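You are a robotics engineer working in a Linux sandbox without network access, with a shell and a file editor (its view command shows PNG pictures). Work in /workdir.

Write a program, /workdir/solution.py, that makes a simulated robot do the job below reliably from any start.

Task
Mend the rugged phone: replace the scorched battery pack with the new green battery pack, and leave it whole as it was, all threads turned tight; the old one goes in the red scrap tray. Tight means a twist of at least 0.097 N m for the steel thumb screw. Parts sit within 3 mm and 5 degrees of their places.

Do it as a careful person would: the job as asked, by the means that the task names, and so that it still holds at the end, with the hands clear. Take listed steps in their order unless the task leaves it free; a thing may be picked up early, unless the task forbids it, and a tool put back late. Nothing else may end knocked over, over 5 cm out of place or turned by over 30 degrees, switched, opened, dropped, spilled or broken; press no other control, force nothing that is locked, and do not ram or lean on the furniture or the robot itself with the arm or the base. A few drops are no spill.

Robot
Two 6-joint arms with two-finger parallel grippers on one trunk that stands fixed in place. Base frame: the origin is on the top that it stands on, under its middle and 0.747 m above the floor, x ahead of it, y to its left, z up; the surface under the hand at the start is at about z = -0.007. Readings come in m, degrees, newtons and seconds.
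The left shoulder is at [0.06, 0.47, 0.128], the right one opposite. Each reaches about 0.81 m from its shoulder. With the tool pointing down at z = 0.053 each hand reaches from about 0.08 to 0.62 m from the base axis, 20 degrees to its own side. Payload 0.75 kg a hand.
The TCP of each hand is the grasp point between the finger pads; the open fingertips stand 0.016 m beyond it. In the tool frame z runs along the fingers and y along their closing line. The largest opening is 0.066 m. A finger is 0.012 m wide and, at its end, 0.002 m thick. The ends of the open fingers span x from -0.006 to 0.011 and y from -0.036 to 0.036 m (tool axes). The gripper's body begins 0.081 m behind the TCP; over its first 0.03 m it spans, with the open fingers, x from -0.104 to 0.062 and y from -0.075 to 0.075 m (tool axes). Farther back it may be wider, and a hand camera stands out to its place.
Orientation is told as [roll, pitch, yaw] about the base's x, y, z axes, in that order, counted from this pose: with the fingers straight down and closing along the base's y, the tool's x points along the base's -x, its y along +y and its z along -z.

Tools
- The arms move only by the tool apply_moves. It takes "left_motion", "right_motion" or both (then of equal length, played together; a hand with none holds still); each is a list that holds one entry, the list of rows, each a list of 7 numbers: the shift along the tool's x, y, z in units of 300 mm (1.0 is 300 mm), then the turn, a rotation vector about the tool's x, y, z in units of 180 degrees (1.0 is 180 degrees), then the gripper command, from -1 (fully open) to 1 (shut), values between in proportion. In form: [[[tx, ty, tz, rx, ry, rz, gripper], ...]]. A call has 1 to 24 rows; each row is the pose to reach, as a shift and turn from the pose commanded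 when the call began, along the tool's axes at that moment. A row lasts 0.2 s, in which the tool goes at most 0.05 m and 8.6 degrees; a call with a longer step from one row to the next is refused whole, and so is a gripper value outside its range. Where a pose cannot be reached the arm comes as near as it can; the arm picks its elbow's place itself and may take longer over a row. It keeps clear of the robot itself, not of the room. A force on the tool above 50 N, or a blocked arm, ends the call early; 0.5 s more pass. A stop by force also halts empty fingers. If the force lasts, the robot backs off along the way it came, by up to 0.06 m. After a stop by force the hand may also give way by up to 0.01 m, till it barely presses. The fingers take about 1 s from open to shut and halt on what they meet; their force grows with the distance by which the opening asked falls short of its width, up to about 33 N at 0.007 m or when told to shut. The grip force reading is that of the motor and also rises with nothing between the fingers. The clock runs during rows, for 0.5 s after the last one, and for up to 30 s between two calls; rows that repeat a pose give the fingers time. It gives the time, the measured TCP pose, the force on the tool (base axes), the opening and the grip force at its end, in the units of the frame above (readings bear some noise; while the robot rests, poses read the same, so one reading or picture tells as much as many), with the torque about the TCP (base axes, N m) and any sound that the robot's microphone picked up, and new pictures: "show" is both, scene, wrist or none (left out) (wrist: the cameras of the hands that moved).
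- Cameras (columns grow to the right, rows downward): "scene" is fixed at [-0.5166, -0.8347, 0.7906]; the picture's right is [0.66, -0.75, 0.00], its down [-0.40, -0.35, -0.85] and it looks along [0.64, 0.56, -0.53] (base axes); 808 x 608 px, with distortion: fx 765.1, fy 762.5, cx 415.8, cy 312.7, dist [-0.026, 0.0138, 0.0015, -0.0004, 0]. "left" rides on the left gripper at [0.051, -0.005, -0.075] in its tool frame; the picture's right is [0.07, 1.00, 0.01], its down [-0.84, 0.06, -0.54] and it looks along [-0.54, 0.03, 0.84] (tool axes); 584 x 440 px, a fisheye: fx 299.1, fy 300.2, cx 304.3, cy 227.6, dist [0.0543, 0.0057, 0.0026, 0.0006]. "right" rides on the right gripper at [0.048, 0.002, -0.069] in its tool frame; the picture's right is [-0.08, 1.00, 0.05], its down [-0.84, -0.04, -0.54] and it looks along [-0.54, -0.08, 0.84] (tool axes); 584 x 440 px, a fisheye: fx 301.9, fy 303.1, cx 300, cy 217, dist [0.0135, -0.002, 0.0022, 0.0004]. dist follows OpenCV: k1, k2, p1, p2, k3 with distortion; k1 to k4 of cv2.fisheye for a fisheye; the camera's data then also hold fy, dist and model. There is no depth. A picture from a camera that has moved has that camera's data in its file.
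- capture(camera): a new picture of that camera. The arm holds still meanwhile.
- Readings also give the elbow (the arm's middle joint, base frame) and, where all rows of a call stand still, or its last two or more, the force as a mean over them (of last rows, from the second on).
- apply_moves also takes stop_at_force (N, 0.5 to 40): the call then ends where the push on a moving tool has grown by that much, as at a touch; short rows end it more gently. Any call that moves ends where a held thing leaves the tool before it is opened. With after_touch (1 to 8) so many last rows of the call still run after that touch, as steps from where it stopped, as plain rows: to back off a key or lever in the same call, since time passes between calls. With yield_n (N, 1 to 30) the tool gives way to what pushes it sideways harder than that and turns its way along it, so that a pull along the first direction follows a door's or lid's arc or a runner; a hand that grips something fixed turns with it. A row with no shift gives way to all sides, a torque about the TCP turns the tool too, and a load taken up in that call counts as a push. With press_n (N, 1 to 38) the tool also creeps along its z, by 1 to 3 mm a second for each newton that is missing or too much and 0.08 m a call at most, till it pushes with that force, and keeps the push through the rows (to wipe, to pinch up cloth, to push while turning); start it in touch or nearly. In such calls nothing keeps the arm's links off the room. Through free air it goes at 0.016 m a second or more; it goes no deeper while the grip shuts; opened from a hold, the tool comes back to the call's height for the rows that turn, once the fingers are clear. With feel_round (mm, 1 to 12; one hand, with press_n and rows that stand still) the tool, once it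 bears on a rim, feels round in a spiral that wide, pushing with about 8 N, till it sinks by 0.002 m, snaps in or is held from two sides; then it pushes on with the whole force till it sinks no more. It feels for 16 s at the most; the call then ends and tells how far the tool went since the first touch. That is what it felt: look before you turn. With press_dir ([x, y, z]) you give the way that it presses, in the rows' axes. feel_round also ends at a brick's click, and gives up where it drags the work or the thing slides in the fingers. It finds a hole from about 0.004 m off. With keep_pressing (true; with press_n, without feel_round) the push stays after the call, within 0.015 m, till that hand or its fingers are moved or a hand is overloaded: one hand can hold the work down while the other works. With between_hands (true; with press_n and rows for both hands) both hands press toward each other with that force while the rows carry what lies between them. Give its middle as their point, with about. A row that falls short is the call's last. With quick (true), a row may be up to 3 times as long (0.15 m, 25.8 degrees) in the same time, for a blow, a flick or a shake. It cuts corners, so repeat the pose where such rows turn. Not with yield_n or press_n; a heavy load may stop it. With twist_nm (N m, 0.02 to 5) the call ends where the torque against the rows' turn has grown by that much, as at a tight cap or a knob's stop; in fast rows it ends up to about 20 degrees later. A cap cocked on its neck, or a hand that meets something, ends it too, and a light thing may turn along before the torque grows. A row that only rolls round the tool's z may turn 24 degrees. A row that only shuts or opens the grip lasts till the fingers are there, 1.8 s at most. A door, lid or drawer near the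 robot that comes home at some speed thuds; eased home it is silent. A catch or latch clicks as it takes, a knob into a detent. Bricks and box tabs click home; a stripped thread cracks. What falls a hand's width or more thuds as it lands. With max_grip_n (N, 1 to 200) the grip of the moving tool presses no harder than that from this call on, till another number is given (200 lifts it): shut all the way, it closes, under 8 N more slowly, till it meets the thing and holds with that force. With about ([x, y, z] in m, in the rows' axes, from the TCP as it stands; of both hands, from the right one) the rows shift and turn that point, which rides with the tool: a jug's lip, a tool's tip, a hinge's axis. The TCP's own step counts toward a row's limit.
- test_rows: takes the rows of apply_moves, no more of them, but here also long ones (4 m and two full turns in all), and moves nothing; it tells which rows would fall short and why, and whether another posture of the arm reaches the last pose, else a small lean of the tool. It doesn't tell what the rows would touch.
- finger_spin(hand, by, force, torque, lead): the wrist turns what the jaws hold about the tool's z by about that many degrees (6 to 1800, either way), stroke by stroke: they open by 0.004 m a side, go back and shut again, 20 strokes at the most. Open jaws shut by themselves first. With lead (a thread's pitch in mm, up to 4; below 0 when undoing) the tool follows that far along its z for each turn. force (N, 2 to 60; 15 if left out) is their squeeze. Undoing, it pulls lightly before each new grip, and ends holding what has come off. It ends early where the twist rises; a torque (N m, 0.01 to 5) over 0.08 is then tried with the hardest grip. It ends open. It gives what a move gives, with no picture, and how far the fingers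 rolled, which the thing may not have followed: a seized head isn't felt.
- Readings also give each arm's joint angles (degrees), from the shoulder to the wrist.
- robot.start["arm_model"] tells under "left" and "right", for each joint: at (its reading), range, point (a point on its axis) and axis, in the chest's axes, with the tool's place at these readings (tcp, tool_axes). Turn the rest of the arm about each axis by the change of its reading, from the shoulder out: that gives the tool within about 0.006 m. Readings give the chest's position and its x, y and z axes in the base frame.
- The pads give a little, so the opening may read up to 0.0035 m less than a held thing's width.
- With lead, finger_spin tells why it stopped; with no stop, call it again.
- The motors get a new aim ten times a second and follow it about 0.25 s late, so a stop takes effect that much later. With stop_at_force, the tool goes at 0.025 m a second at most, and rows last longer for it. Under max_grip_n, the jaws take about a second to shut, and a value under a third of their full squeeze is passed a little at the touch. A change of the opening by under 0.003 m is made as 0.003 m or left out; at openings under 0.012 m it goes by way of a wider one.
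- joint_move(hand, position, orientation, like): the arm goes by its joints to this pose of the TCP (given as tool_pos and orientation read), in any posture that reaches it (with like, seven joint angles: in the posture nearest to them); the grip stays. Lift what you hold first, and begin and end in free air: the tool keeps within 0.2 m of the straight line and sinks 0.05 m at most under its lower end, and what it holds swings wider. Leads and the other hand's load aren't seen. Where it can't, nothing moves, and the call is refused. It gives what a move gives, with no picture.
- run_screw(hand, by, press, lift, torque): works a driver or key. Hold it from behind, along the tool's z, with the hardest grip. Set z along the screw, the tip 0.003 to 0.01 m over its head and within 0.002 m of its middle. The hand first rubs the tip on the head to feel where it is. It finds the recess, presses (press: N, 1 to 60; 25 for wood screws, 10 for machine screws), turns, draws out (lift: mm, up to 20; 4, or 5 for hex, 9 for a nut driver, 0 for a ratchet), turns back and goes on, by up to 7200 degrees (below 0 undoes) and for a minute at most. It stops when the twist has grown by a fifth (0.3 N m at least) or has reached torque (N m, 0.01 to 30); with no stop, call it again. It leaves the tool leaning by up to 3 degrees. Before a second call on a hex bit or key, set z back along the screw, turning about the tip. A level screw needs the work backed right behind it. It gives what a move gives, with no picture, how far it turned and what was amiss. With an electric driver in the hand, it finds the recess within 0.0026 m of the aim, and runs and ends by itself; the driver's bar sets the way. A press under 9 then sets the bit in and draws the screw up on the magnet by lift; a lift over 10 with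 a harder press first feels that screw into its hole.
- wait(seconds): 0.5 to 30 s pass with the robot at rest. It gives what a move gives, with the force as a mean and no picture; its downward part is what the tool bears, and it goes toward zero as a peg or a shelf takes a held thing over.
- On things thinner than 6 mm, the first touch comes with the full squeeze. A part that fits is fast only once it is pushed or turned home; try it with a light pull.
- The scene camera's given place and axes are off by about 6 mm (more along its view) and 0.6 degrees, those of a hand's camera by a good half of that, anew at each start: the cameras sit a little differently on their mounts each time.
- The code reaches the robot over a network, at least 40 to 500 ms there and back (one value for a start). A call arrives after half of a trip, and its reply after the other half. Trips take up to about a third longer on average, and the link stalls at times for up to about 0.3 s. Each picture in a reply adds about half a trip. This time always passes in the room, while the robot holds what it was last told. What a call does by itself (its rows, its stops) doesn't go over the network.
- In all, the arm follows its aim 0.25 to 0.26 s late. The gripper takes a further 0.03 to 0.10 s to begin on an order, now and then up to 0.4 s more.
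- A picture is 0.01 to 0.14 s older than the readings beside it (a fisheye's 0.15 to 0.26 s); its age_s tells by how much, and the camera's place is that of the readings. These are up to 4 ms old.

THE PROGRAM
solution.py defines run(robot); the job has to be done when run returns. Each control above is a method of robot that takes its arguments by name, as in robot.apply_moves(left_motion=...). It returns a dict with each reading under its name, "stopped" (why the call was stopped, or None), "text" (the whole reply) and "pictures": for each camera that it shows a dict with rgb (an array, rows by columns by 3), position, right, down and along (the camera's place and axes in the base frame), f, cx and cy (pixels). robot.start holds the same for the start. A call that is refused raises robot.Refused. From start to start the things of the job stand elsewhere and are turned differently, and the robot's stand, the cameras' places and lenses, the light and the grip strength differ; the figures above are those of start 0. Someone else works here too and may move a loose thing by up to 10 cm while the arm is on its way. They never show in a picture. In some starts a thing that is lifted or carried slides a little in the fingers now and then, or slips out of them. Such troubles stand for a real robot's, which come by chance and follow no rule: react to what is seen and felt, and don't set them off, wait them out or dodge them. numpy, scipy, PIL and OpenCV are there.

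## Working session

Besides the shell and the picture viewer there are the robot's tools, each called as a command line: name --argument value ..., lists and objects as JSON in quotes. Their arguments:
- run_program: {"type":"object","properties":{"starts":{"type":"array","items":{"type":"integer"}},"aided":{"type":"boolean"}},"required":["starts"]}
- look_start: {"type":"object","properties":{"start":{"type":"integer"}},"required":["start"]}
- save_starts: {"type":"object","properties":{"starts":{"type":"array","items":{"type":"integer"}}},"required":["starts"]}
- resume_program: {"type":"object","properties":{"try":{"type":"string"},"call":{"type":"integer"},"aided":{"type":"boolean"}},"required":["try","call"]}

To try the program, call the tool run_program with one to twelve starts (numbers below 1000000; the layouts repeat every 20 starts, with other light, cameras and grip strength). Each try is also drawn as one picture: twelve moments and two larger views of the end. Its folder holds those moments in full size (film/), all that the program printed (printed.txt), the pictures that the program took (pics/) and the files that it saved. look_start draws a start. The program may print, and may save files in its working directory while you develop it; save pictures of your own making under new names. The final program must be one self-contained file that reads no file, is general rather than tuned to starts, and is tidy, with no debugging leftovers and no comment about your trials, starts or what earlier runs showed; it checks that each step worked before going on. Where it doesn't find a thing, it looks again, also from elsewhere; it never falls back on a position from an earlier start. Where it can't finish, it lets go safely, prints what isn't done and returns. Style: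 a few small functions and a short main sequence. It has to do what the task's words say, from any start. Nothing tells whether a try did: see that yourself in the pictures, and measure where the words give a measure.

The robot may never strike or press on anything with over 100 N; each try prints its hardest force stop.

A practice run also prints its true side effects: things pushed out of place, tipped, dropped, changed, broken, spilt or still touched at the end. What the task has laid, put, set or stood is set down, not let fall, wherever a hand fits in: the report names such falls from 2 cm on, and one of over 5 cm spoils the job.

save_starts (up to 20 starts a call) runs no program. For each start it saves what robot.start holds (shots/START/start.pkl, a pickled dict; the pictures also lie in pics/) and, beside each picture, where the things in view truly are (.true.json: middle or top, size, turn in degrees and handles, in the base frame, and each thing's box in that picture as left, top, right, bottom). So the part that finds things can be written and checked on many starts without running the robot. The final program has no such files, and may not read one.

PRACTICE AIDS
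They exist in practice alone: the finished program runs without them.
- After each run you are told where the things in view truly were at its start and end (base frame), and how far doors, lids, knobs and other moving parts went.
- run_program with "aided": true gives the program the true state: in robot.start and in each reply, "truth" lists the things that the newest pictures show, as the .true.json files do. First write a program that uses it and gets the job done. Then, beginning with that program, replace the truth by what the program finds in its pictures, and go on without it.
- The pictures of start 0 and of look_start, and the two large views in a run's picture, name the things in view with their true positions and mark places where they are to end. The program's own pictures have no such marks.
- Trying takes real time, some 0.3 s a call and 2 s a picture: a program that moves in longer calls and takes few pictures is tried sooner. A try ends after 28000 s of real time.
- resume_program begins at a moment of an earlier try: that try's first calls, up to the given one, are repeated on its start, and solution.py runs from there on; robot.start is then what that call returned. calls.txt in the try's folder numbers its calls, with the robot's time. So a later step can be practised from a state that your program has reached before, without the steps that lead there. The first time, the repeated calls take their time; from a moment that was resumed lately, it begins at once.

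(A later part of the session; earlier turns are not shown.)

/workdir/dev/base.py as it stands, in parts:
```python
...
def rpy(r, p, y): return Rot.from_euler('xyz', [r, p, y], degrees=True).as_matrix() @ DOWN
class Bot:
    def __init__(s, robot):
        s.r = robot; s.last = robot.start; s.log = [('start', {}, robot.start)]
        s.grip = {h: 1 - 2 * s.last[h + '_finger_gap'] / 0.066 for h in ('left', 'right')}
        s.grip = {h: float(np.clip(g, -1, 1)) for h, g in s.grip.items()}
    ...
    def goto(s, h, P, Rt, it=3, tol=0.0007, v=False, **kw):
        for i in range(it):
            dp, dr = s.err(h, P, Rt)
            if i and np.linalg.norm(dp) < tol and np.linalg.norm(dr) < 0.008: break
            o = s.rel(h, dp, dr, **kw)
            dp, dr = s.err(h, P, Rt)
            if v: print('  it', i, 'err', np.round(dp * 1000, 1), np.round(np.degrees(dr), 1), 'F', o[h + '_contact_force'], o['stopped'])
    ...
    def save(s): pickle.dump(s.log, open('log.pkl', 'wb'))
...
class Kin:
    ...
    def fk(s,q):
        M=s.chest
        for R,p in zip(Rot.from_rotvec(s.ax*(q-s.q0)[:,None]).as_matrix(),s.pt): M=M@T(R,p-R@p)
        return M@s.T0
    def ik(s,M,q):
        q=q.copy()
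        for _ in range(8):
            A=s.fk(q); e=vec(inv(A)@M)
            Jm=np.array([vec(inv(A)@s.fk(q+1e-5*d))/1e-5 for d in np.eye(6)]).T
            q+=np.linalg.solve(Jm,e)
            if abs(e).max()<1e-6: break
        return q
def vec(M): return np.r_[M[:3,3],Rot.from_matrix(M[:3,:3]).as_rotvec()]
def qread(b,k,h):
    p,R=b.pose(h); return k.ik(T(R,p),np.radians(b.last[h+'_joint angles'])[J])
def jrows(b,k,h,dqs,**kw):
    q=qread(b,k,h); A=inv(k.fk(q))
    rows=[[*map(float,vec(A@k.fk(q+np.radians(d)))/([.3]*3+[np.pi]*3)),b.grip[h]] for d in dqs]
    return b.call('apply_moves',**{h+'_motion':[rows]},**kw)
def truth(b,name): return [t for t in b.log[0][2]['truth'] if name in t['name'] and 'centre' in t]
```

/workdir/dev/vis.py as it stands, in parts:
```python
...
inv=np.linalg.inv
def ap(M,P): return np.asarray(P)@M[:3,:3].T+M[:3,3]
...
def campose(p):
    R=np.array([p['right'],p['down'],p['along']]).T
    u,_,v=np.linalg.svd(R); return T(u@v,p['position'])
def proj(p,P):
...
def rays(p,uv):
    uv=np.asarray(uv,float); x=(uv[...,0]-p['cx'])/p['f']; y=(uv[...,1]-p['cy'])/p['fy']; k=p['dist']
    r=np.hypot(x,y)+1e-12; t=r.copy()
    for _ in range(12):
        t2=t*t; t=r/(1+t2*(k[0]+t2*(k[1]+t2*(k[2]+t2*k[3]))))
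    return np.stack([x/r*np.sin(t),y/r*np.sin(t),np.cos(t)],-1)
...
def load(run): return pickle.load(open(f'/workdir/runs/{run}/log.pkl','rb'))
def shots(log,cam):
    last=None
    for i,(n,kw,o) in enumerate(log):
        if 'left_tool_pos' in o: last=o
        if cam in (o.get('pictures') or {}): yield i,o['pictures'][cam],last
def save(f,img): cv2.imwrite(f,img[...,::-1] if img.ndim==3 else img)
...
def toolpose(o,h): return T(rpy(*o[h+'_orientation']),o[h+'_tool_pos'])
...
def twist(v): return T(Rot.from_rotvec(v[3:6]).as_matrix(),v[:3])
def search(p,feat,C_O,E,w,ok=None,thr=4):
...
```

View /tmp/m.png

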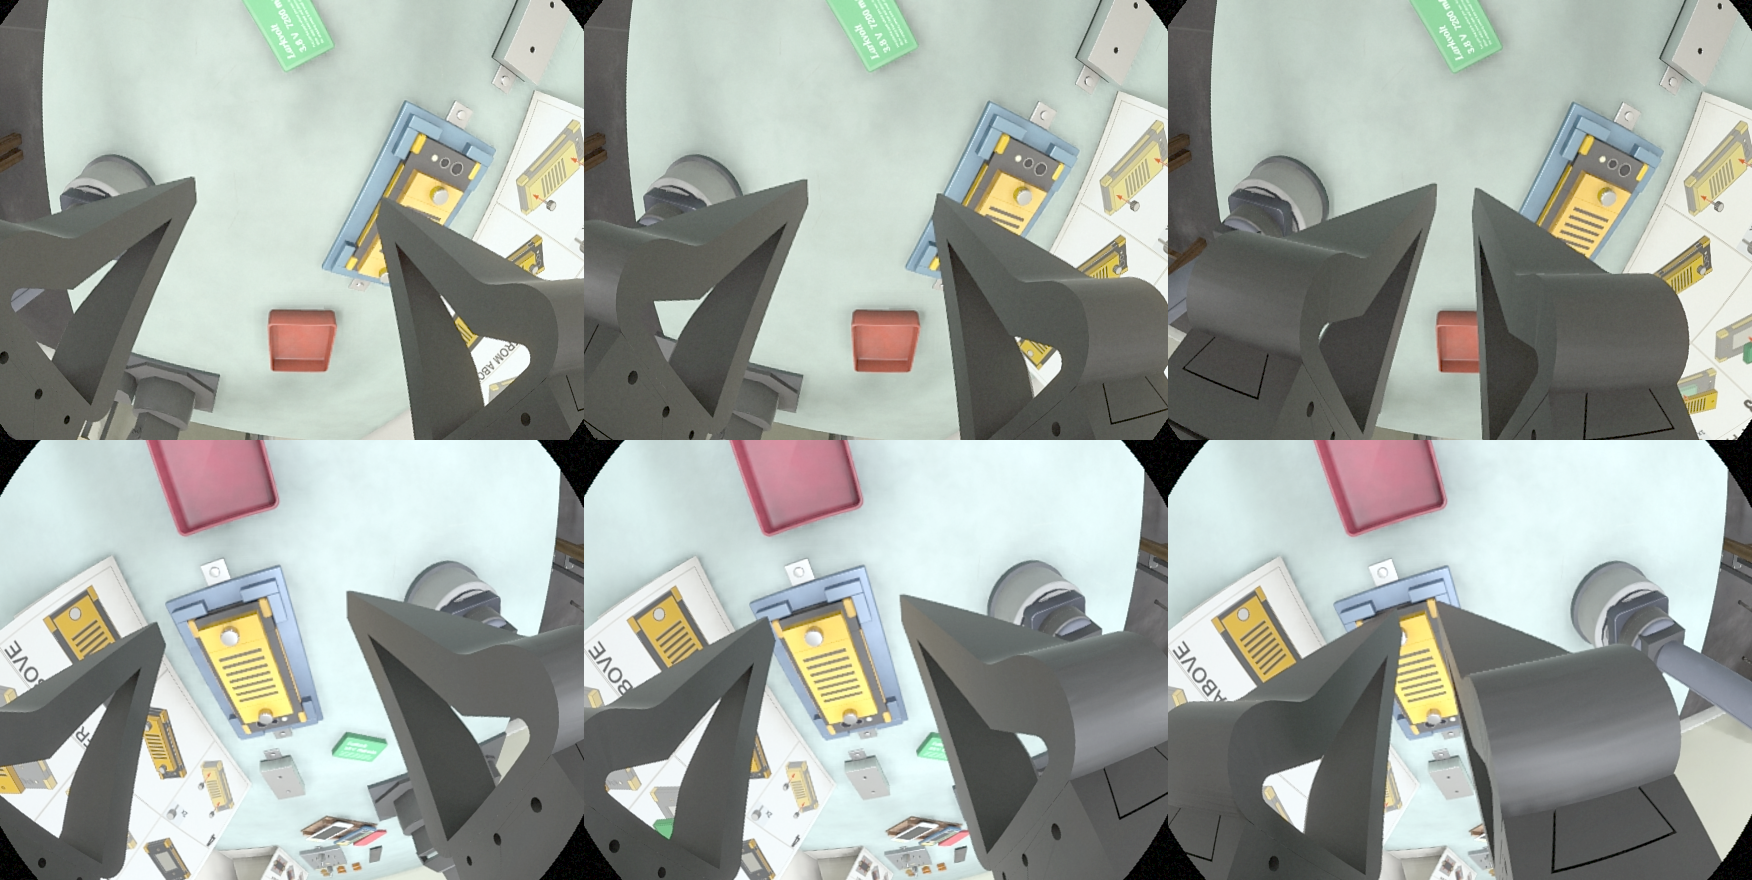

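```bash
cd /workdir; cat > dev/fing.py <<'EOF'
import sys; sys.path.insert(0,'/workdir/dev')
from vis import *
from scipy.sparse import lil_matrix
hands=[]
for s in range(20):
    for h in ('left','right'):
        if s in (0,9,10,12):
            sh=list(shots(load(f'003_start{s}'),h))[:5]; views=[(p,o[h+'_finger_gap']) for i,p,o in sh]; o=sh[0][2]; p=sh[0][1]
        else:
            o=pickle.load(open(f'shots/{s}/start.pkl','rb')); p=o['pictures'][h]; views=[(p,o[h+'_finger_gap'])]
        hands.append(dict(s=s,h=h,C_T=inv(campose(p))@toolpose(o,h),views=[(p,g,np.minimum(p['rgb'].max(2),150).astype(np.float32)) for p,g in views],v=np.zeros(6)))
def edges(G,gap):
    A=np.array([G[0],G[1],G[2]]); C=np.array([G[3],G[4],G[5]]); B=np.array([G[6],G[7],-45]); D=np.array([G[8],G[9],14]); E=np.array([G[10],G[11],-22])
    out=[]
    for a,b,n,k,lo,hi in ((A,B,(-1,0,0),30,.04,1),(A,C,(0,0,1),10,.15,.85),(D,E,(.7,.7,0),20,.02,1)):
        P=(a+np.linspace(lo,hi,k)[:,None]*(b-a))/1000+[0,gap/2,0]
        out.append(np.hstack([P,np.tile((b-a)/np.linalg.norm(b-a),(k,1)),np.tile(np.array(n)+[0,-1*(n[1]==0),0],(k,1))]))
    e=np.vstack(out); return np.vstack([e,e*([1,-1,1]*3)])
G=np.array([0,0,16,10,0,16,-9,1,10.5,2,21,15.])
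grid=np.stack(np.meshgrid(*[np.arange(-10,10.1,1)/1000]*3),-1).reshape(-1,3)
def coarse(H,sub):
    p,g,f=H['views'][0]; E=edges(G,g)[sub][::2]; f=cv2.GaussianBlur(np.minimum(f,100),(0,0),1.5); sc=0
    for sg in (1,-1):
        uv=proj(p,ap(H['C_T'],grid[:,None]+E[None,:,:3]+sg*0.001*E[None,:,6:9]))
        sc=sc+sg*map_coordinates(f,[uv[...,1],uv[...,0]],order=0,mode='nearest')
    H['v']=np.r_[grid[np.argmax(sc.sum(1))],0,0,0]
for H in hands: coarse(H,np.r_[0:40,60:100])
for it,w in enumerate((14,10,8,6,4,3,2,2)):
    if it==3:
        for H in hands: coarse(H,np.r_[0:120])
    obs=[(k,p,g,*search(p,f,H['C_T']@twist(H['v']),edges(G,g),w)) for k,H in enumerate(hands) for p,g,f in H['views']]
    def f(x):
        r=[np.sum((proj(p,ap(hands[k]['C_T']@twist(x[12+6*k:18+6*k]/1000),edges(x,g)[ok,:3]))-hit[ok])*n[ok],1) for k,p,g,hit,n,ok in obs]
        r=np.concatenate(r); c=w/6; r=np.sign(r)*c*np.sqrt(np.log1p((r/c)**2))/c*.3
        return np.r_[r,(x[12:].reshape(-1,6)/[3,3,3,5,5,5]).ravel()]
    ks=np.concatenate([np.full(ok.sum(),k) for k,p,g,hit,n,ok in obs]+[np.repeat(np.arange(40),6)])
    sp=np.zeros((len(ks),252),bool); sp[:,:12]=1
    for j in range(6): sp[np.arange(len(ks)),12+6*ks+j]=1
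    r=least_squares(f,np.r_[G,np.concatenate([H['v'] for H in hands])*1000],jac_sparsity=sp,x_scale='jac',max_nfev=25,tr_options=dict(atol=1e-10,btol=1e-10,maxiter=2000))
    G=r.x[:12]
    for k,H in enumerate(hands): H['v']=r.x[12+6*k:18+6*k]/1000
    print(w,np.round(G,2),np.median(abs(r.fun[:-240]))*w/6/.3)
V=np.array([H['v'] for H in hands]); print(V.std(0)*([1000]*3+[57.3]*3),abs(V).max(0)*([1000]*3+[57.3]*3))
print([round(np.median(abs(r.fun[:-240][ks[:-240]==k])),2) for k in range(40)])
for H in hands:
    if len(H['views'])>1: print(H['s'],H['h'],np.round(H['v']*([1000]*3+[57.3]*3),2))
pickle.dump({(H['s'],H['h']):(H['C_T'],H['v']) for H in hands},open('/tmp/he.pkl','wb'))
EOF
time python3 dev/fing.py | sed 's/np.float64//g'
```

```text
14 [-14.9    5.2   39.51 -25.14  -6.72   7.14 -16.51   1.73  19.28 -25.12  20.46  18.41] 2.646366343820717
10 [-19.74   7.86  46.75 -41.63 -23.63 -41.61 -18.53   2.05  26.04 -48.21  19.11  25.34] 2.3821222519127794
8 [-18.24   7.45  46.84 -35.18 -28.55 -57.92 -21.46   3.08  26.06 -47.64  23.3   11.24] 1.97540584604996
6 [-15.01   7.07  36.82 -24.86 -20.82 -43.76 -23.71   5.47  37.39 -83.29  37.45 -27.43] 1.5155523668292834
4 [-19.48   8.08  39.17 -24.73 -27.26 -61.74 -22.22   4.83  38.75 -97.36  41.83 -47.94] 0.9820720939559618
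3 [-17.2    7.01  34.31 -23.5  -33.51 -79.79 -22.71   4.8   38.14 -89.18  42.04 -49.05] 0.7865135638242424
2 [-18.23   7.64  37.67 -23.88 -30.18 -72.26 -22.45   4.61  37.85 -88.64  42.3  -50.96] 0.5316334388313597
2 [-18.91   7.89  40.46 -22.27 -35.09 -88.63 -22.22   4.6   37.52 -87.93  42.69 -54.52] 0.4842028372698712
[1.9389 1.8802 0.8839 0.0234 0.041  0.0529] [4.9699 4.4968 2.6771 0.0861 0.1259 0.1977]
[(0.43), (0.31), (0.56), (0.27), (0.3), (0.44), (0.3), (0.47), (0.54), (0.53), (0.24), (0.54), (0.49), (0.51), (0.48), (0.52), (0.14), (0.45), (0.51), (0.38), (0.53), (0.52), (0.44), (0.46), (0.44), (0.54), (0.37), (0.53), (0.45), (0.24), (0.32), (0.17), (0.49), (0.4), (0.58), (0.51), (0.25), (nan), (0.63), (0.35)]
0 left [-1.9  -4.44  0.69 -0.01 -0.05  0.  ]
0 right [ 1.37  2.3  -1.15  0.04  0.04  0.02]
9 left [-4.97 -0.29 -2.68 -0.04  0.03  0.07]
9 right [ 0.04 -1.49  1.81  0.09  0.06 -0.11]
10 left [ 1.7  -2.66  1.4  -0.01 -0.01  0.02]
10 right [ 3.81 -4.5   1.54  0.04 -0.05 -0.  ]
12 left [-3.77 -1.11 -1.    0.04  0.05 -0.2 ]
12 right [ 0.58  2.12 -1.14  0.01 -0.02 -0.01]
numpy/_core/fromnumeric.py:3860: RuntimeWarning: Mean of empty slice.
  return _methods._mean(a, axis=axis, dtype=dtype,
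numpy/_core/_methods.py:144: RuntimeWarning: invalid value encountered in scalar divide
  ret = ret.dtype.type(ret / rcount)

real	0m40.540s
user	0m39.699s
sys	0m0.874s
```

```bash
cd /workdir; cat > /tmp/a.py <<'EOF'
import sys; sys.path.insert(0,'/workdir/dev')
from vis import *
sh=list(shots(load('003_start12'),'left')); _,p,o=sh[4]; g1=o['left_finger_gap']; g2=sh[3][2]['left_finger_gap']
TC=inv(toolpose(o,'left'))@campose(p); TC[1,3]-=0
def R(pts,dy):
    out=[]
    for uv,sg,g in zip(pts,(-1,1,-1,1),(g1,g1,g2,g2)):
        d=rays(p,uv)@TC[:3,:3].T*[1,sg,1]; c=(TC[:3,3]+[0,dy,0])*[1,sg,1]-[0,g/2,0]; out.append((c,d))
    return out
def tri(pts,dy):
    A=sum(np.eye(3)-np.outer(d,d) for c,d in R(pts,dy)); b=sum((np.eye(3)-np.outer(d,d))@c for c,d in R(pts,dy)); x=np.linalg.solve(A,b)
    return x*1000,sum(np.linalg.norm(np.cross(x-c,d)) for c,d in R(pts,dy))*1000
A=[(196,203),(377,223),(269,208),(304,213)]; C=[(194,177),(383,198),(268,184),(307,188)]
dy=min(np.arange(-.01,.01,.0001),key=lambda d:tri(A,d)[1]); print(dy,tri(A,dy),tri(C,dy))
for P0,pts,z in ((tri(A,dy)[0],[(105,415),(410,430),(200,430),(315,430)],-45),(tri(C,dy)[0]+[0,1.5,0],[(40,222),(490,275),(125,245),(440,270)],-22)):
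    N=np.array([np.cross(d,P0/1000-c) for c,d in R(pts,dy)]); t=np.linalg.svd(N)[2][-1]; print(P0+t*(z-P0[2])/t[2])
EOF
python3 /tmp/a.py
```

```text
-0.0006000000000000571 (array([-3.1007, -0.306 , 14.9123]), np.float64(1.7188123907408508)) (array([ 6.0651,  0.1042, 16.1285]), np.float64(1.7322751475761615))
[-27.4868   7.0847 -45.    ]
[ 15.7167  10.4086 -22.    ]
```

```bash
cd /workdir; sed -i 's/^G=np.array.*/G=np.array([-3.1-1,-0.3,14.9,6.1-1,0,16.1,-25,6,6.5-1,2,15.7-1,10.4])/; s/enumerate((14,10,8,6,4,3,2,2))/enumerate((6,5,4,4,3,3,2,2))/; s/for H in hands: coarse(H,np.r_\[0:40,60:100\])/for H in hands: coarse(H,np.r_[0:120])/' dev/fing.py; time python3 dev/fing.py | sed 's/np.float64//g'
```

```text
6 [ -1.82  -1.06  19.14   4.72  -3.67   8.05 -22.28   5.63  14.44  -6.4   22.03   5.21] 1.019233916194069
5 [ -1.48  -1.43  18.47  28.26 -13.28 -32.6  -23.93   5.46  15.93 -10.08  23.79   1.64] 1.0575804409729963
4 [ -1.21  -1.97  17.58  43.6  -19.82 -60.35 -24.16   5.6   16.95 -13.22  24.26   1.39] 0.9785923180441102
4 [  0.33  -2.96   7.55 -18.95   4.44  44.61 -22.76   6.05  18.95 -22.77  24.72  -1.09] 1.012224746535463
3 [  1.4   -3.7    6.23  29.68 -14.24 -48.94 -25.21   6.8   20.47 -27.03  25.25  -3.4 ] 0.7537918782652047
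3 [  4.    -4.95   3.36  40.51 -18.01 -70.96 -27.53   7.54  21.62 -29.69  25.75  -5.44] 0.7745689334649406
2 [  4.61  -5.22   3.2   41.09 -18.38 -73.01 -27.36   7.26  21.56 -29.99  26.28  -6.83] 0.5615322877959147
2 [  5.46  -5.42   2.54  36.7  -16.75 -65.19 -28.5    7.5   22.31 -32.89  26.22  -6.3 ] 0.5730875666277011
[2.0635 1.6488 0.8658 0.0246 0.0291 0.0288] [5.2743 3.8393 2.2413 0.0697 0.0851 0.1246]
[(0.57), (0.52), (0.58), (0.02), (0.52), (0.41), (0.23), (0.26), (0.4), (0.46), (0.45), (0.4), (0.52), (0.19), (0.46), (0.55), (0.33), (0.48), (0.43), (0.55), (0.53), (0.53), (0.49), (0.26), (0.54), (0.55), (0.45), (0.14), (0.57), (0.02), (0.52), (0.55), (0.31), (0.55), (0.45), (0.51), (0.55), (0.08), (0.55), (0.53)]
0 left [ 4.36 -2.26  2.24 -0.   -0.05  0.04]
0 right [ 1.85  1.01 -0.27  0.04 -0.05  0.01]
9 left [-5.27 -0.54 -1.61 -0.03  0.09  0.03]
9 right [ 3.59  1.72  0.21  0.02 -0.01 -0.02]
10 left [ 0.56 -3.66  1.49 -0.    0.06 -0.01]
10 right [ 5.27 -2.65  1.13 -0.07  0.   -0.12]
12 left [-3.46 -0.03 -1.73  0.07  0.01  0.  ]
12 right [-0.93  3.62  1.12  0.07 -0.03 -0.08]
real	0m42.159s
user	0m41.297s
sys	0m0.968s
```

```bash
cd /workdir; sed -i 's/\*search(p,f,/*search(p,-f,/' dev/fing.py; time python3 dev/fing.py | sed 's/np.float64//g'
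```

```text
6 [ -0.45   0.07  16.18  17.52   0.4   17.24 -22.77   6.31   9.99   1.93  17.8   15.55] 0.203161192333719
5 [ -0.39   0.07  16.39  19.16   0.32  15.98 -22.79   6.3    9.94   2.1   17.01  18.27] 0.1869421641385049
4 [ -0.43   0.08  16.27  20.3    0.23  16.13 -22.76   6.3    9.91   2.22  16.9   18.65] 0.17199800477815932
4 [ -0.41   0.07  16.38  23.94   0.28  16.12 -22.81   6.31   9.91   2.27  16.89  18.74] 0.17191004617143996
3 [ -0.44   0.09  16.38  23.51   0.21  15.84 -22.75   6.29   9.88   2.28  16.88  18.7 ] 0.15710636337152573
3 [ -0.43   0.08  16.34  23.48   0.28  16.01 -22.75   6.29   9.88   2.27  16.88  18.69] 0.15653581523265822
2 [ -0.45   0.09  16.3   22.77   0.28  16.3  -22.73   6.28   9.85   2.37  16.89  18.67] 0.137863056950543
2 [ -0.46   0.1   16.27  22.92   0.24  16.22 -22.72   6.28   9.85   2.36  16.89  18.65] 0.13679020422432872
[3.739  2.1172 4.0002 0.1406 0.1232 0.2214] [9.5327 3.9686 8.4892 0.4173 0.3274 0.5736]
[(0.18), (0.13), (0.13), (0.08), (0.13), (0.11), (0.11), (0.1), (0.1), (0.12), (0.15), (0.1), (0.07), (0.12), (0.1), (0.14), (0.12), (0.08), (0.14), (0.13), (0.15), (0.13), (0.1), (0.1), (0.14), (0.11), (0.17), (0.1), (0.19), (0.09), (0.08), (0.13), (0.09), (0.09), (0.1), (0.09), (0.22), (0.06), (0.1), (0.13)]
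0 left [ 5.85 -1.34 -8.09 -0.   -0.11  0.42]
0 right [ 2.63  0.62  1.4  -0.12 -0.26 -0.13]
9 left [-9.53 -1.99  5.79  0.01  0.05 -0.02]
9 right [ 7.02  0.87 -0.66 -0.16  0.23 -0.53]
10 left [ 0.96 -3.33 -0.97  0.2  -0.32  0.26]
10 right [ 7.06 -3.63 -1.71 -0.09  0.15  0.05]
12 left [-3.66  0.49  1.21  0.26  0.08  0.57]
12 right [-1.11  3.97  6.32  0.11  0.02 -0.03]
real	0m38.472s
user	0m37.518s
sys	0m0.919s
```

```bash
cd /workdir; cat > /tmp/a.py <<'EOF'
import sys; sys.path.insert(0,'/workdir/dev')
from vis import *
from base import Kin, vec, J
out=pickle.load(open('/tmp/poses.pkl','rb')); he=pickle.load(open('/tmp/he.pkl','rb'))
for s in out:
    h='right' if s in (0,10) else 'left'; k=Kin(load(f'003_start{s}')[0][2],h)
    C_T=he[s,h][0]@twist(he[s,h][1]); D=[d for d in out[s] if d[5]<0.25 and d[0]!=72]
    Q=[k.ik(d[2],np.radians(d[4])[J]) for d in D]; W_O=D[0][6]
    def f(x,free):
        r=[]
        for d,q in zip(D,Q):
            C_O=d[1].copy(); C_O[:3,3]*=1+x[6]
            e=vec(inv(k.fk(q+x[:6])@twist(np.r_[x[11:13],0,0,0,0]))@W_O@twist(np.r_[x[7:10],0,0,x[10]])@inv(C_O)@C_T); r.append(e/([.0005]*3+[.004]*3))
        return np.r_[np.ravel(r),x[:6]/.04,x[7:10]/.0005,x[10]/.006,x[11:13]/free]
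    for free in (1e-5,.01):
        r=least_squares(f,np.zeros(13),args=(free,)); x=r.x
        print(s,len(D),'off',np.round(np.degrees(x[:6]),2),'scale',round(x[6],4),'he',np.round(x[11:13]*1000,2),'res',np.round(r.fun[:6*len(D)].reshape(-1,6).std(0)*([.5]*3+[.23]*3),2))
EOF
python3 /tmp/a.py
```

```text
0 28 off [ 1.38  0.22 -0.19 -2.7  -0.35 -1.3 ] scale 0.0109 he [-0. -0.] res [0.8  0.46 0.34 0.23 0.26 0.1 ]
0 28 off [ 1.35  0.03  0.3  -2.7  -0.63 -1.27] scale 0.0042 he [-1.69 -1.05] res [0.49 0.43 0.25 0.23 0.26 0.09]
9 28 off [ 0.06  0.12 -0.63 -0.54  1.5   1.73] scale 0.0081 he [-0.  0.] res [0.79 0.47 0.43 0.2  0.27 0.06]
9 28 off [ 0.09  0.02 -0.4  -0.54  1.39  1.72] scale 0.0041 he [-1.42  1.16] res [0.58 0.39 0.34 0.2  0.27 0.06]
10 28 off [ 0.05 -0.26  0.01  0.71 -0.2   3.19] scale 0.0077 he [-0. -0.] res [0.54 0.31 0.34 0.15 0.12 0.15]
10 28 off [ 0.06 -0.36  0.28  0.71 -0.35  3.17] scale 0.0031 he [-1.42 -0.59] res [0.27 0.27 0.22 0.15 0.12 0.15]
12 28 off [ 1.15 -0.28  0.22 -1.87 -1.32  1.16] scale 0.0084 he [-0.  0.] res [0.47 0.31 0.42 0.14 0.15 0.04]
12 28 off [ 1.1  -0.36  0.45 -1.87 -1.45  1.17] scale 0.0046 he [-1.22  0.39] res [0.33 0.27 0.34 0.14 0.15 0.04]
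```

```bash
cd /workdir; cat > dev/e3.py <<'EOF'
def main(b):
    c=truth(b,'cover')[0]; C=np.array(c['centre']); 
    h='right' if C[1]<0 else 'left'; sg=1 if h=='right' else -1
    o='left' if h=='right' else 'right'
    k=Kin(b.r.start,h); F=open('out.txt','w')
    b.goto(o,[0.22,sg*0.3,0.25],rpy(0,0,-sg*40),it=1)
    b.goto(h,[0.17,-sg*0.15,0.2],rpy(0,0,sg*80),it=1)
    yaw=c['yaw']+(180 if sg>0 else 0)
    b.goto(h,C+[0,0,0.09],rpy(0,0,yaw),it=1)
    q=qread(b,k,h); tot=0; L=[]
    for d,n in ((0,8),(0.1,25),(-0.1,30),(0,5),(0.05,50),(-0.25,16),(0.25,16),(0,5),(-.5,8),(.5,8)):
        for i in range(n):
            jrows(b,k,h,[np.ones(6)*d]); tot+=d
            L.append(np.r_[tot,np.degrees(qread(b,k,h)-q),np.array(b.last[h+'_joint angles'])[J]-np.degrees(q),b.last[h+'_contact_force'],b.last[h+'_torque']])
    np.save('L.npy',L)
EOF
cat dev/base.py dev/e3.py > solution.py; python3 -c "import matplotlib"
```

```text
Traceback (most recent call last):
  File "<string>", line 1, in <module>
    import matplotlib
ModuleNotFoundError: No module named 'matplotlib'
```

run_program --starts '[10]' --aided true

```text
start 10: the program ran to its end; ended at 148 s after 174 calls; force stops 0; side effects: none; picture: runs/004_start10/film.png
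truly, at the start (base frame, m): new green battery pack middle [0.156, 0.209, -0.003], turned 137.0 degrees; yellow battery cover middle [0.241, -0.019, 0.02], turned -96.0 degrees; steel thumb screw middle [0.248, 0.038, 0.025], turned 132.0 degrees; steel thumb screw middle [0.235, -0.076, 0.023], turned -96.0 degrees; red scrap tray top [0.182, -0.237, -0.005], turned -98.0 degrees; leaflet middle [0.44, 0.006, 0.128], turned -96.0 degrees; rugged phone middle [0.243, -0.006, 0.007], turned -96.0 degrees; red scrap tray middle [0.182, -0.237, 0.005], turned -98.0 degrees
truly, at the end (base frame, m): new green battery pack middle [0.156, 0.209, -0.003], turned 137.0 degrees; yellow battery cover middle [0.241, -0.019, 0.02], turned -96.0 degrees; steel thumb screw middle [0.248, 0.038, 0.025], turned 132.0 degrees; steel thumb screw middle [0.235, -0.076, 0.023], turned -96.0 degrees; red scrap tray top [0.182, -0.237, -0.005], turned -98.0 degrees; rugged phone middle [0.243, -0.006, 0.007], turned -96.0 degrees; leaflet middle [0.44, 0.006, 0.128], turned -96.0 degrees; red scrap tray middle [0.182, -0.237, 0.005], turned -98.0 degrees; new white screen middle [0.298, 0.53, 0.011], turned -146.0 degrees; ribbed parts rest middle [0.273, 0.567, 0.0], turned -146.0 degrees; screenless blue phone middle [0.245, 0.608, 0.013], turned -146.0 degrees
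```

```bash
cd /workdir; cat > /tmp/a.py <<'EOF'
import numpy as np,cv2,glob
L=np.load(sorted(glob.glob('runs/*/L.npy'))[-1]); im=np.full((900,1500,3),255,np.uint8)
for j in range(6):
    ox,oy=(j%2)*750+10,(j//2)*300+165
    for g in range(-2,3): cv2.line(im,(ox,oy-50*g),(ox+700,oy-50*g),(220,220,220))
    for col,c in (((0,0,0),0),((0,0,255),1+j)):
        cv2.polylines(im,[np.c_[ox+4*np.arange(len(L)),oy-50*L[:,c]].astype(np.int32)],False,col,1,cv2.LINE_AA)
    cv2.putText(im,f'j{j+1}',(ox,oy-120),0,.6,(0,0,0))
cv2.imwrite('/tmp/m.png',im)
EOF
python3 /tmp/a.py
```

```text
(no output)
```

View /tmp/m.png

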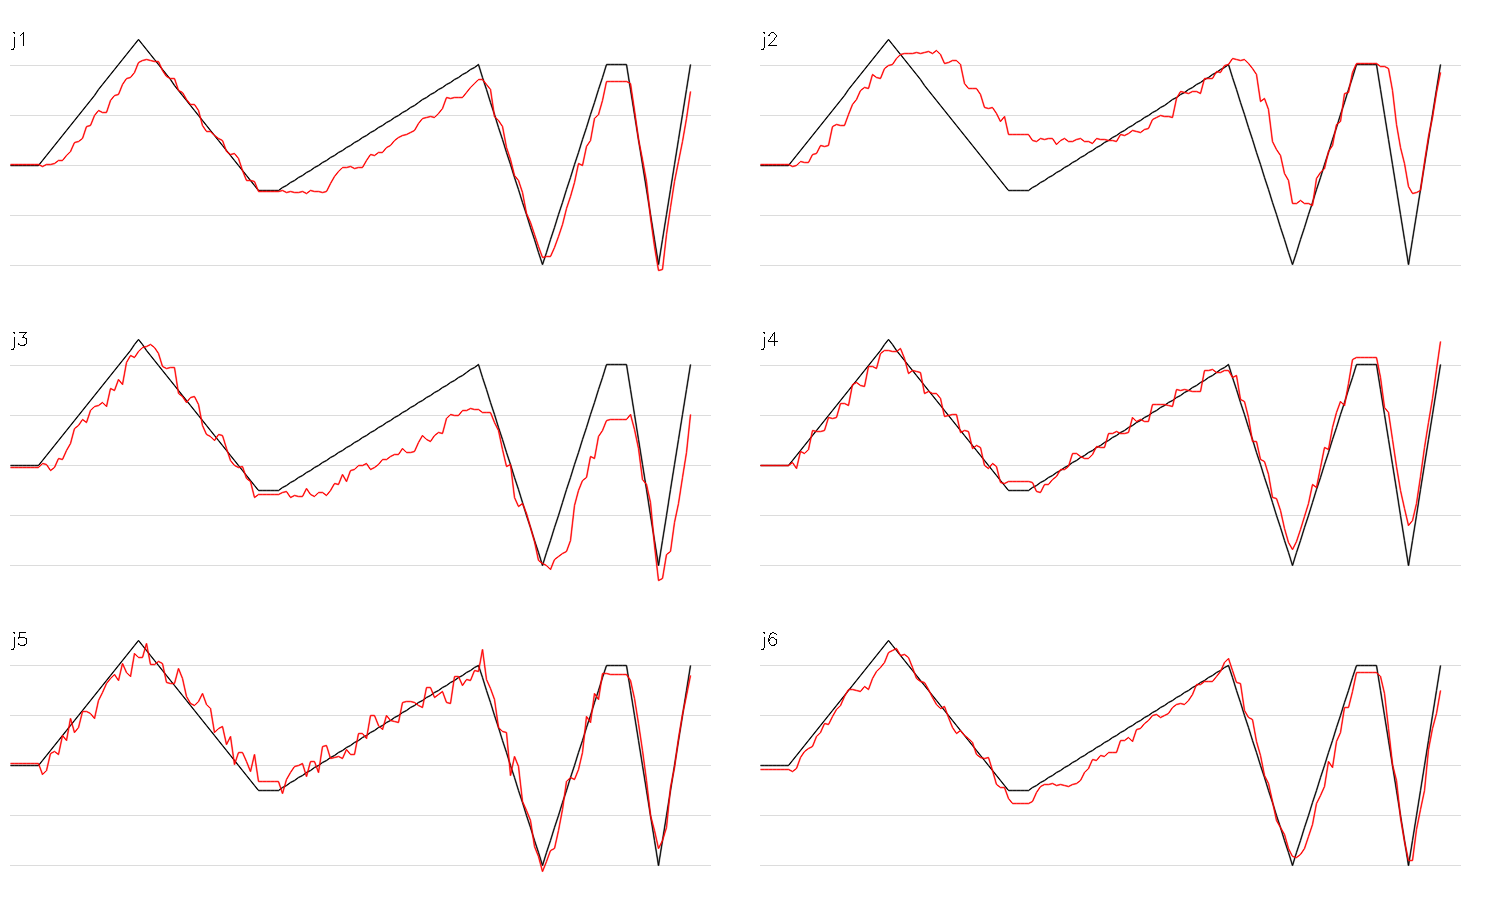

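```bash
cd /workdir; cat > /tmp/a.py <<'EOF'
import sys; sys.path.insert(0,'/workdir/dev')
from vis import *
log=load('004_start10')
for n,kw,o in log[70:96]: print(o['right_tool_pos'],o['right_orientation'],o['right_joint angles'],o['right_elbow'])
EOF
python3 /tmp/a.py
```

```text
[0.2416, -0.0179, 0.1087] [-0.4, -0.2, 85.2] [68.3, 27.6, 0.0, 73.5, -0.3, 78.6, -16.9] [0.1309, -0.292, 0.3661]
[0.2416, -0.0179, 0.1087] [-0.4, -0.2, 85.2] [68.3, 27.6, 0.0, 73.5, -0.3, 78.6, -16.9] [0.1309, -0.292, 0.3661]
[0.2416, -0.0172, 0.1096] [-0.5, -0.5, 85.2] [68.3, 27.5, 0.0, 73.5, -0.3, 78.4, -16.9] [0.131, -0.2919, 0.3671]
[0.2422, -0.0185, 0.1097] [-0.6, -0.2, 85.0] [68.3, 27.5, 0.0, 73.5, -0.6, 78.7, -16.7] [0.131, -0.2919, 0.3671]
[0.2422, -0.0185, 0.1097] [-0.6, -0.1, 84.9] [68.3, 27.5, 0.0, 73.5, -0.6, 78.7, -16.5] [0.131, -0.2919, 0.3671]
[0.2416, -0.019, 0.1097] [-0.4, 0.0, 84.8] [68.3, 27.5, 0.0, 73.5, -0.4, 78.9, -16.5] [0.131, -0.2919, 0.3671]
[0.2416, -0.0189, 0.1097] [-0.4, 0.0, 84.8] [68.3, 27.5, 0.0, 73.5, -0.4, 78.9, -16.5] [0.131, -0.2919, 0.3671]
[0.2411, -0.0188, 0.1097] [-0.3, 0.0, 84.8] [68.3, 27.5, 0.0, 73.5, -0.3, 78.9, -16.5] [0.131, -0.2919, 0.3671]
[0.2412, -0.0187, 0.1098] [-0.3, -0.2, 84.8] [68.3, 27.5, 0.0, 73.5, -0.3, 78.8, -16.5] [0.131, -0.2919, 0.3671]
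[0.2402, -0.0188, 0.1097] [-0.1, 0.0, 84.8] [68.3, 27.5, 0.0, 73.5, -0.1, 79.0, -16.5] [0.131, -0.2919, 0.3671]
[0.2403, -0.0187, 0.1097] [-0.1, 0.0, 84.8] [68.3, 27.5, 0.0, 73.5, -0.1, 79.0, -16.5] [0.131, -0.2919, 0.3671]
[0.2404, -0.0183, 0.1097] [-0.1, -0.2, 84.8] [68.3, 27.5, 0.0, 73.5, -0.1, 78.9, -16.5] [0.131, -0.2919, 0.3671]
[0.2389, -0.0196, 0.1098] [0.3, 0.2, 84.7] [68.3, 27.5, 0.0, 73.5, 0.2, 79.4, -16.5] [0.131, -0.2919, 0.3671]
[0.2389, -0.0194, 0.1098] [0.3, 0.2, 84.7] [68.3, 27.5, 0.0, 73.5, 0.2, 79.3, -16.5] [0.131, -0.2919, 0.3671]
[0.238, -0.0186, 0.109] [0.2, 0.1, 84.8] [68.4, 27.5, 0.0, 73.6, 0.2, 79.0, -16.5] [0.1299, -0.2918, 0.3671]
[0.2367, -0.0188, 0.1089] [0.2, 0.2, 84.8] [68.5, 27.5, 0.0, 73.6, 0.2, 79.2, -16.3] [0.1299, -0.2918, 0.3671]
[0.236, -0.0185, 0.109] [0.2, 0.2, 84.8] [68.6, 27.5, 0.0, 73.6, 0.2, 79.2, -16.2] [0.1299, -0.2918, 0.3671]
[0.2348, -0.0188, 0.1082] [0.3, 0.3, 84.7] [68.8, 27.5, 0.0, 73.8, 0.2, 79.2, -16.1] [0.1291, -0.2919, 0.3671]
[0.2342, -0.0187, 0.1081] [0.5, 0.4, 84.7] [68.8, 27.5, 0.0, 73.8, 0.3, 79.2, -16.1] [0.1291, -0.2919, 0.3671]
[0.234, -0.0193, 0.1072] [0.5, 0.5, 84.6] [68.8, 27.5, 0.0, 74.0, 0.3, 79.1, -16.0] [0.1291, -0.2919, 0.3671]
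[0.2342, -0.0194, 0.1071] [0.5, 0.5, 84.6] [68.8, 27.5, 0.0, 74.0, 0.3, 79.1, -15.9] [0.1291, -0.2919, 0.3671]
[0.2325, -0.0207, 0.1069] [0.9, 0.9, 84.5] [68.8, 27.5, 0.0, 74.0, 0.6, 79.6, -15.9] [0.1291, -0.2919, 0.3671]
[0.2325, -0.0207, 0.1069] [0.9, 0.9, 84.5] [68.8, 27.5, 0.0, 74.0, 0.6, 79.6, -15.9] [0.1291, -0.2919, 0.3671]
[0.2315, -0.0201, 0.1069] [0.9, 0.8, 84.6] [68.9, 27.5, 0.0, 74.1, 0.6, 79.6, -15.8] [0.1291, -0.2919, 0.3671]
[0.2302, -0.0209, 0.1063] [1.0, 1.3, 84.5] [69.0, 27.6, 0.0, 74.0, 0.6, 79.9, -15.7] [0.1291, -0.2909, 0.3661]
[0.2302, -0.021, 0.1063] [1.0, 1.3, 84.5] [69.0, 27.6, 0.0, 74.1, 0.6, 79.9, -15.7] [0.1291, -0.2909, 0.3661]
```

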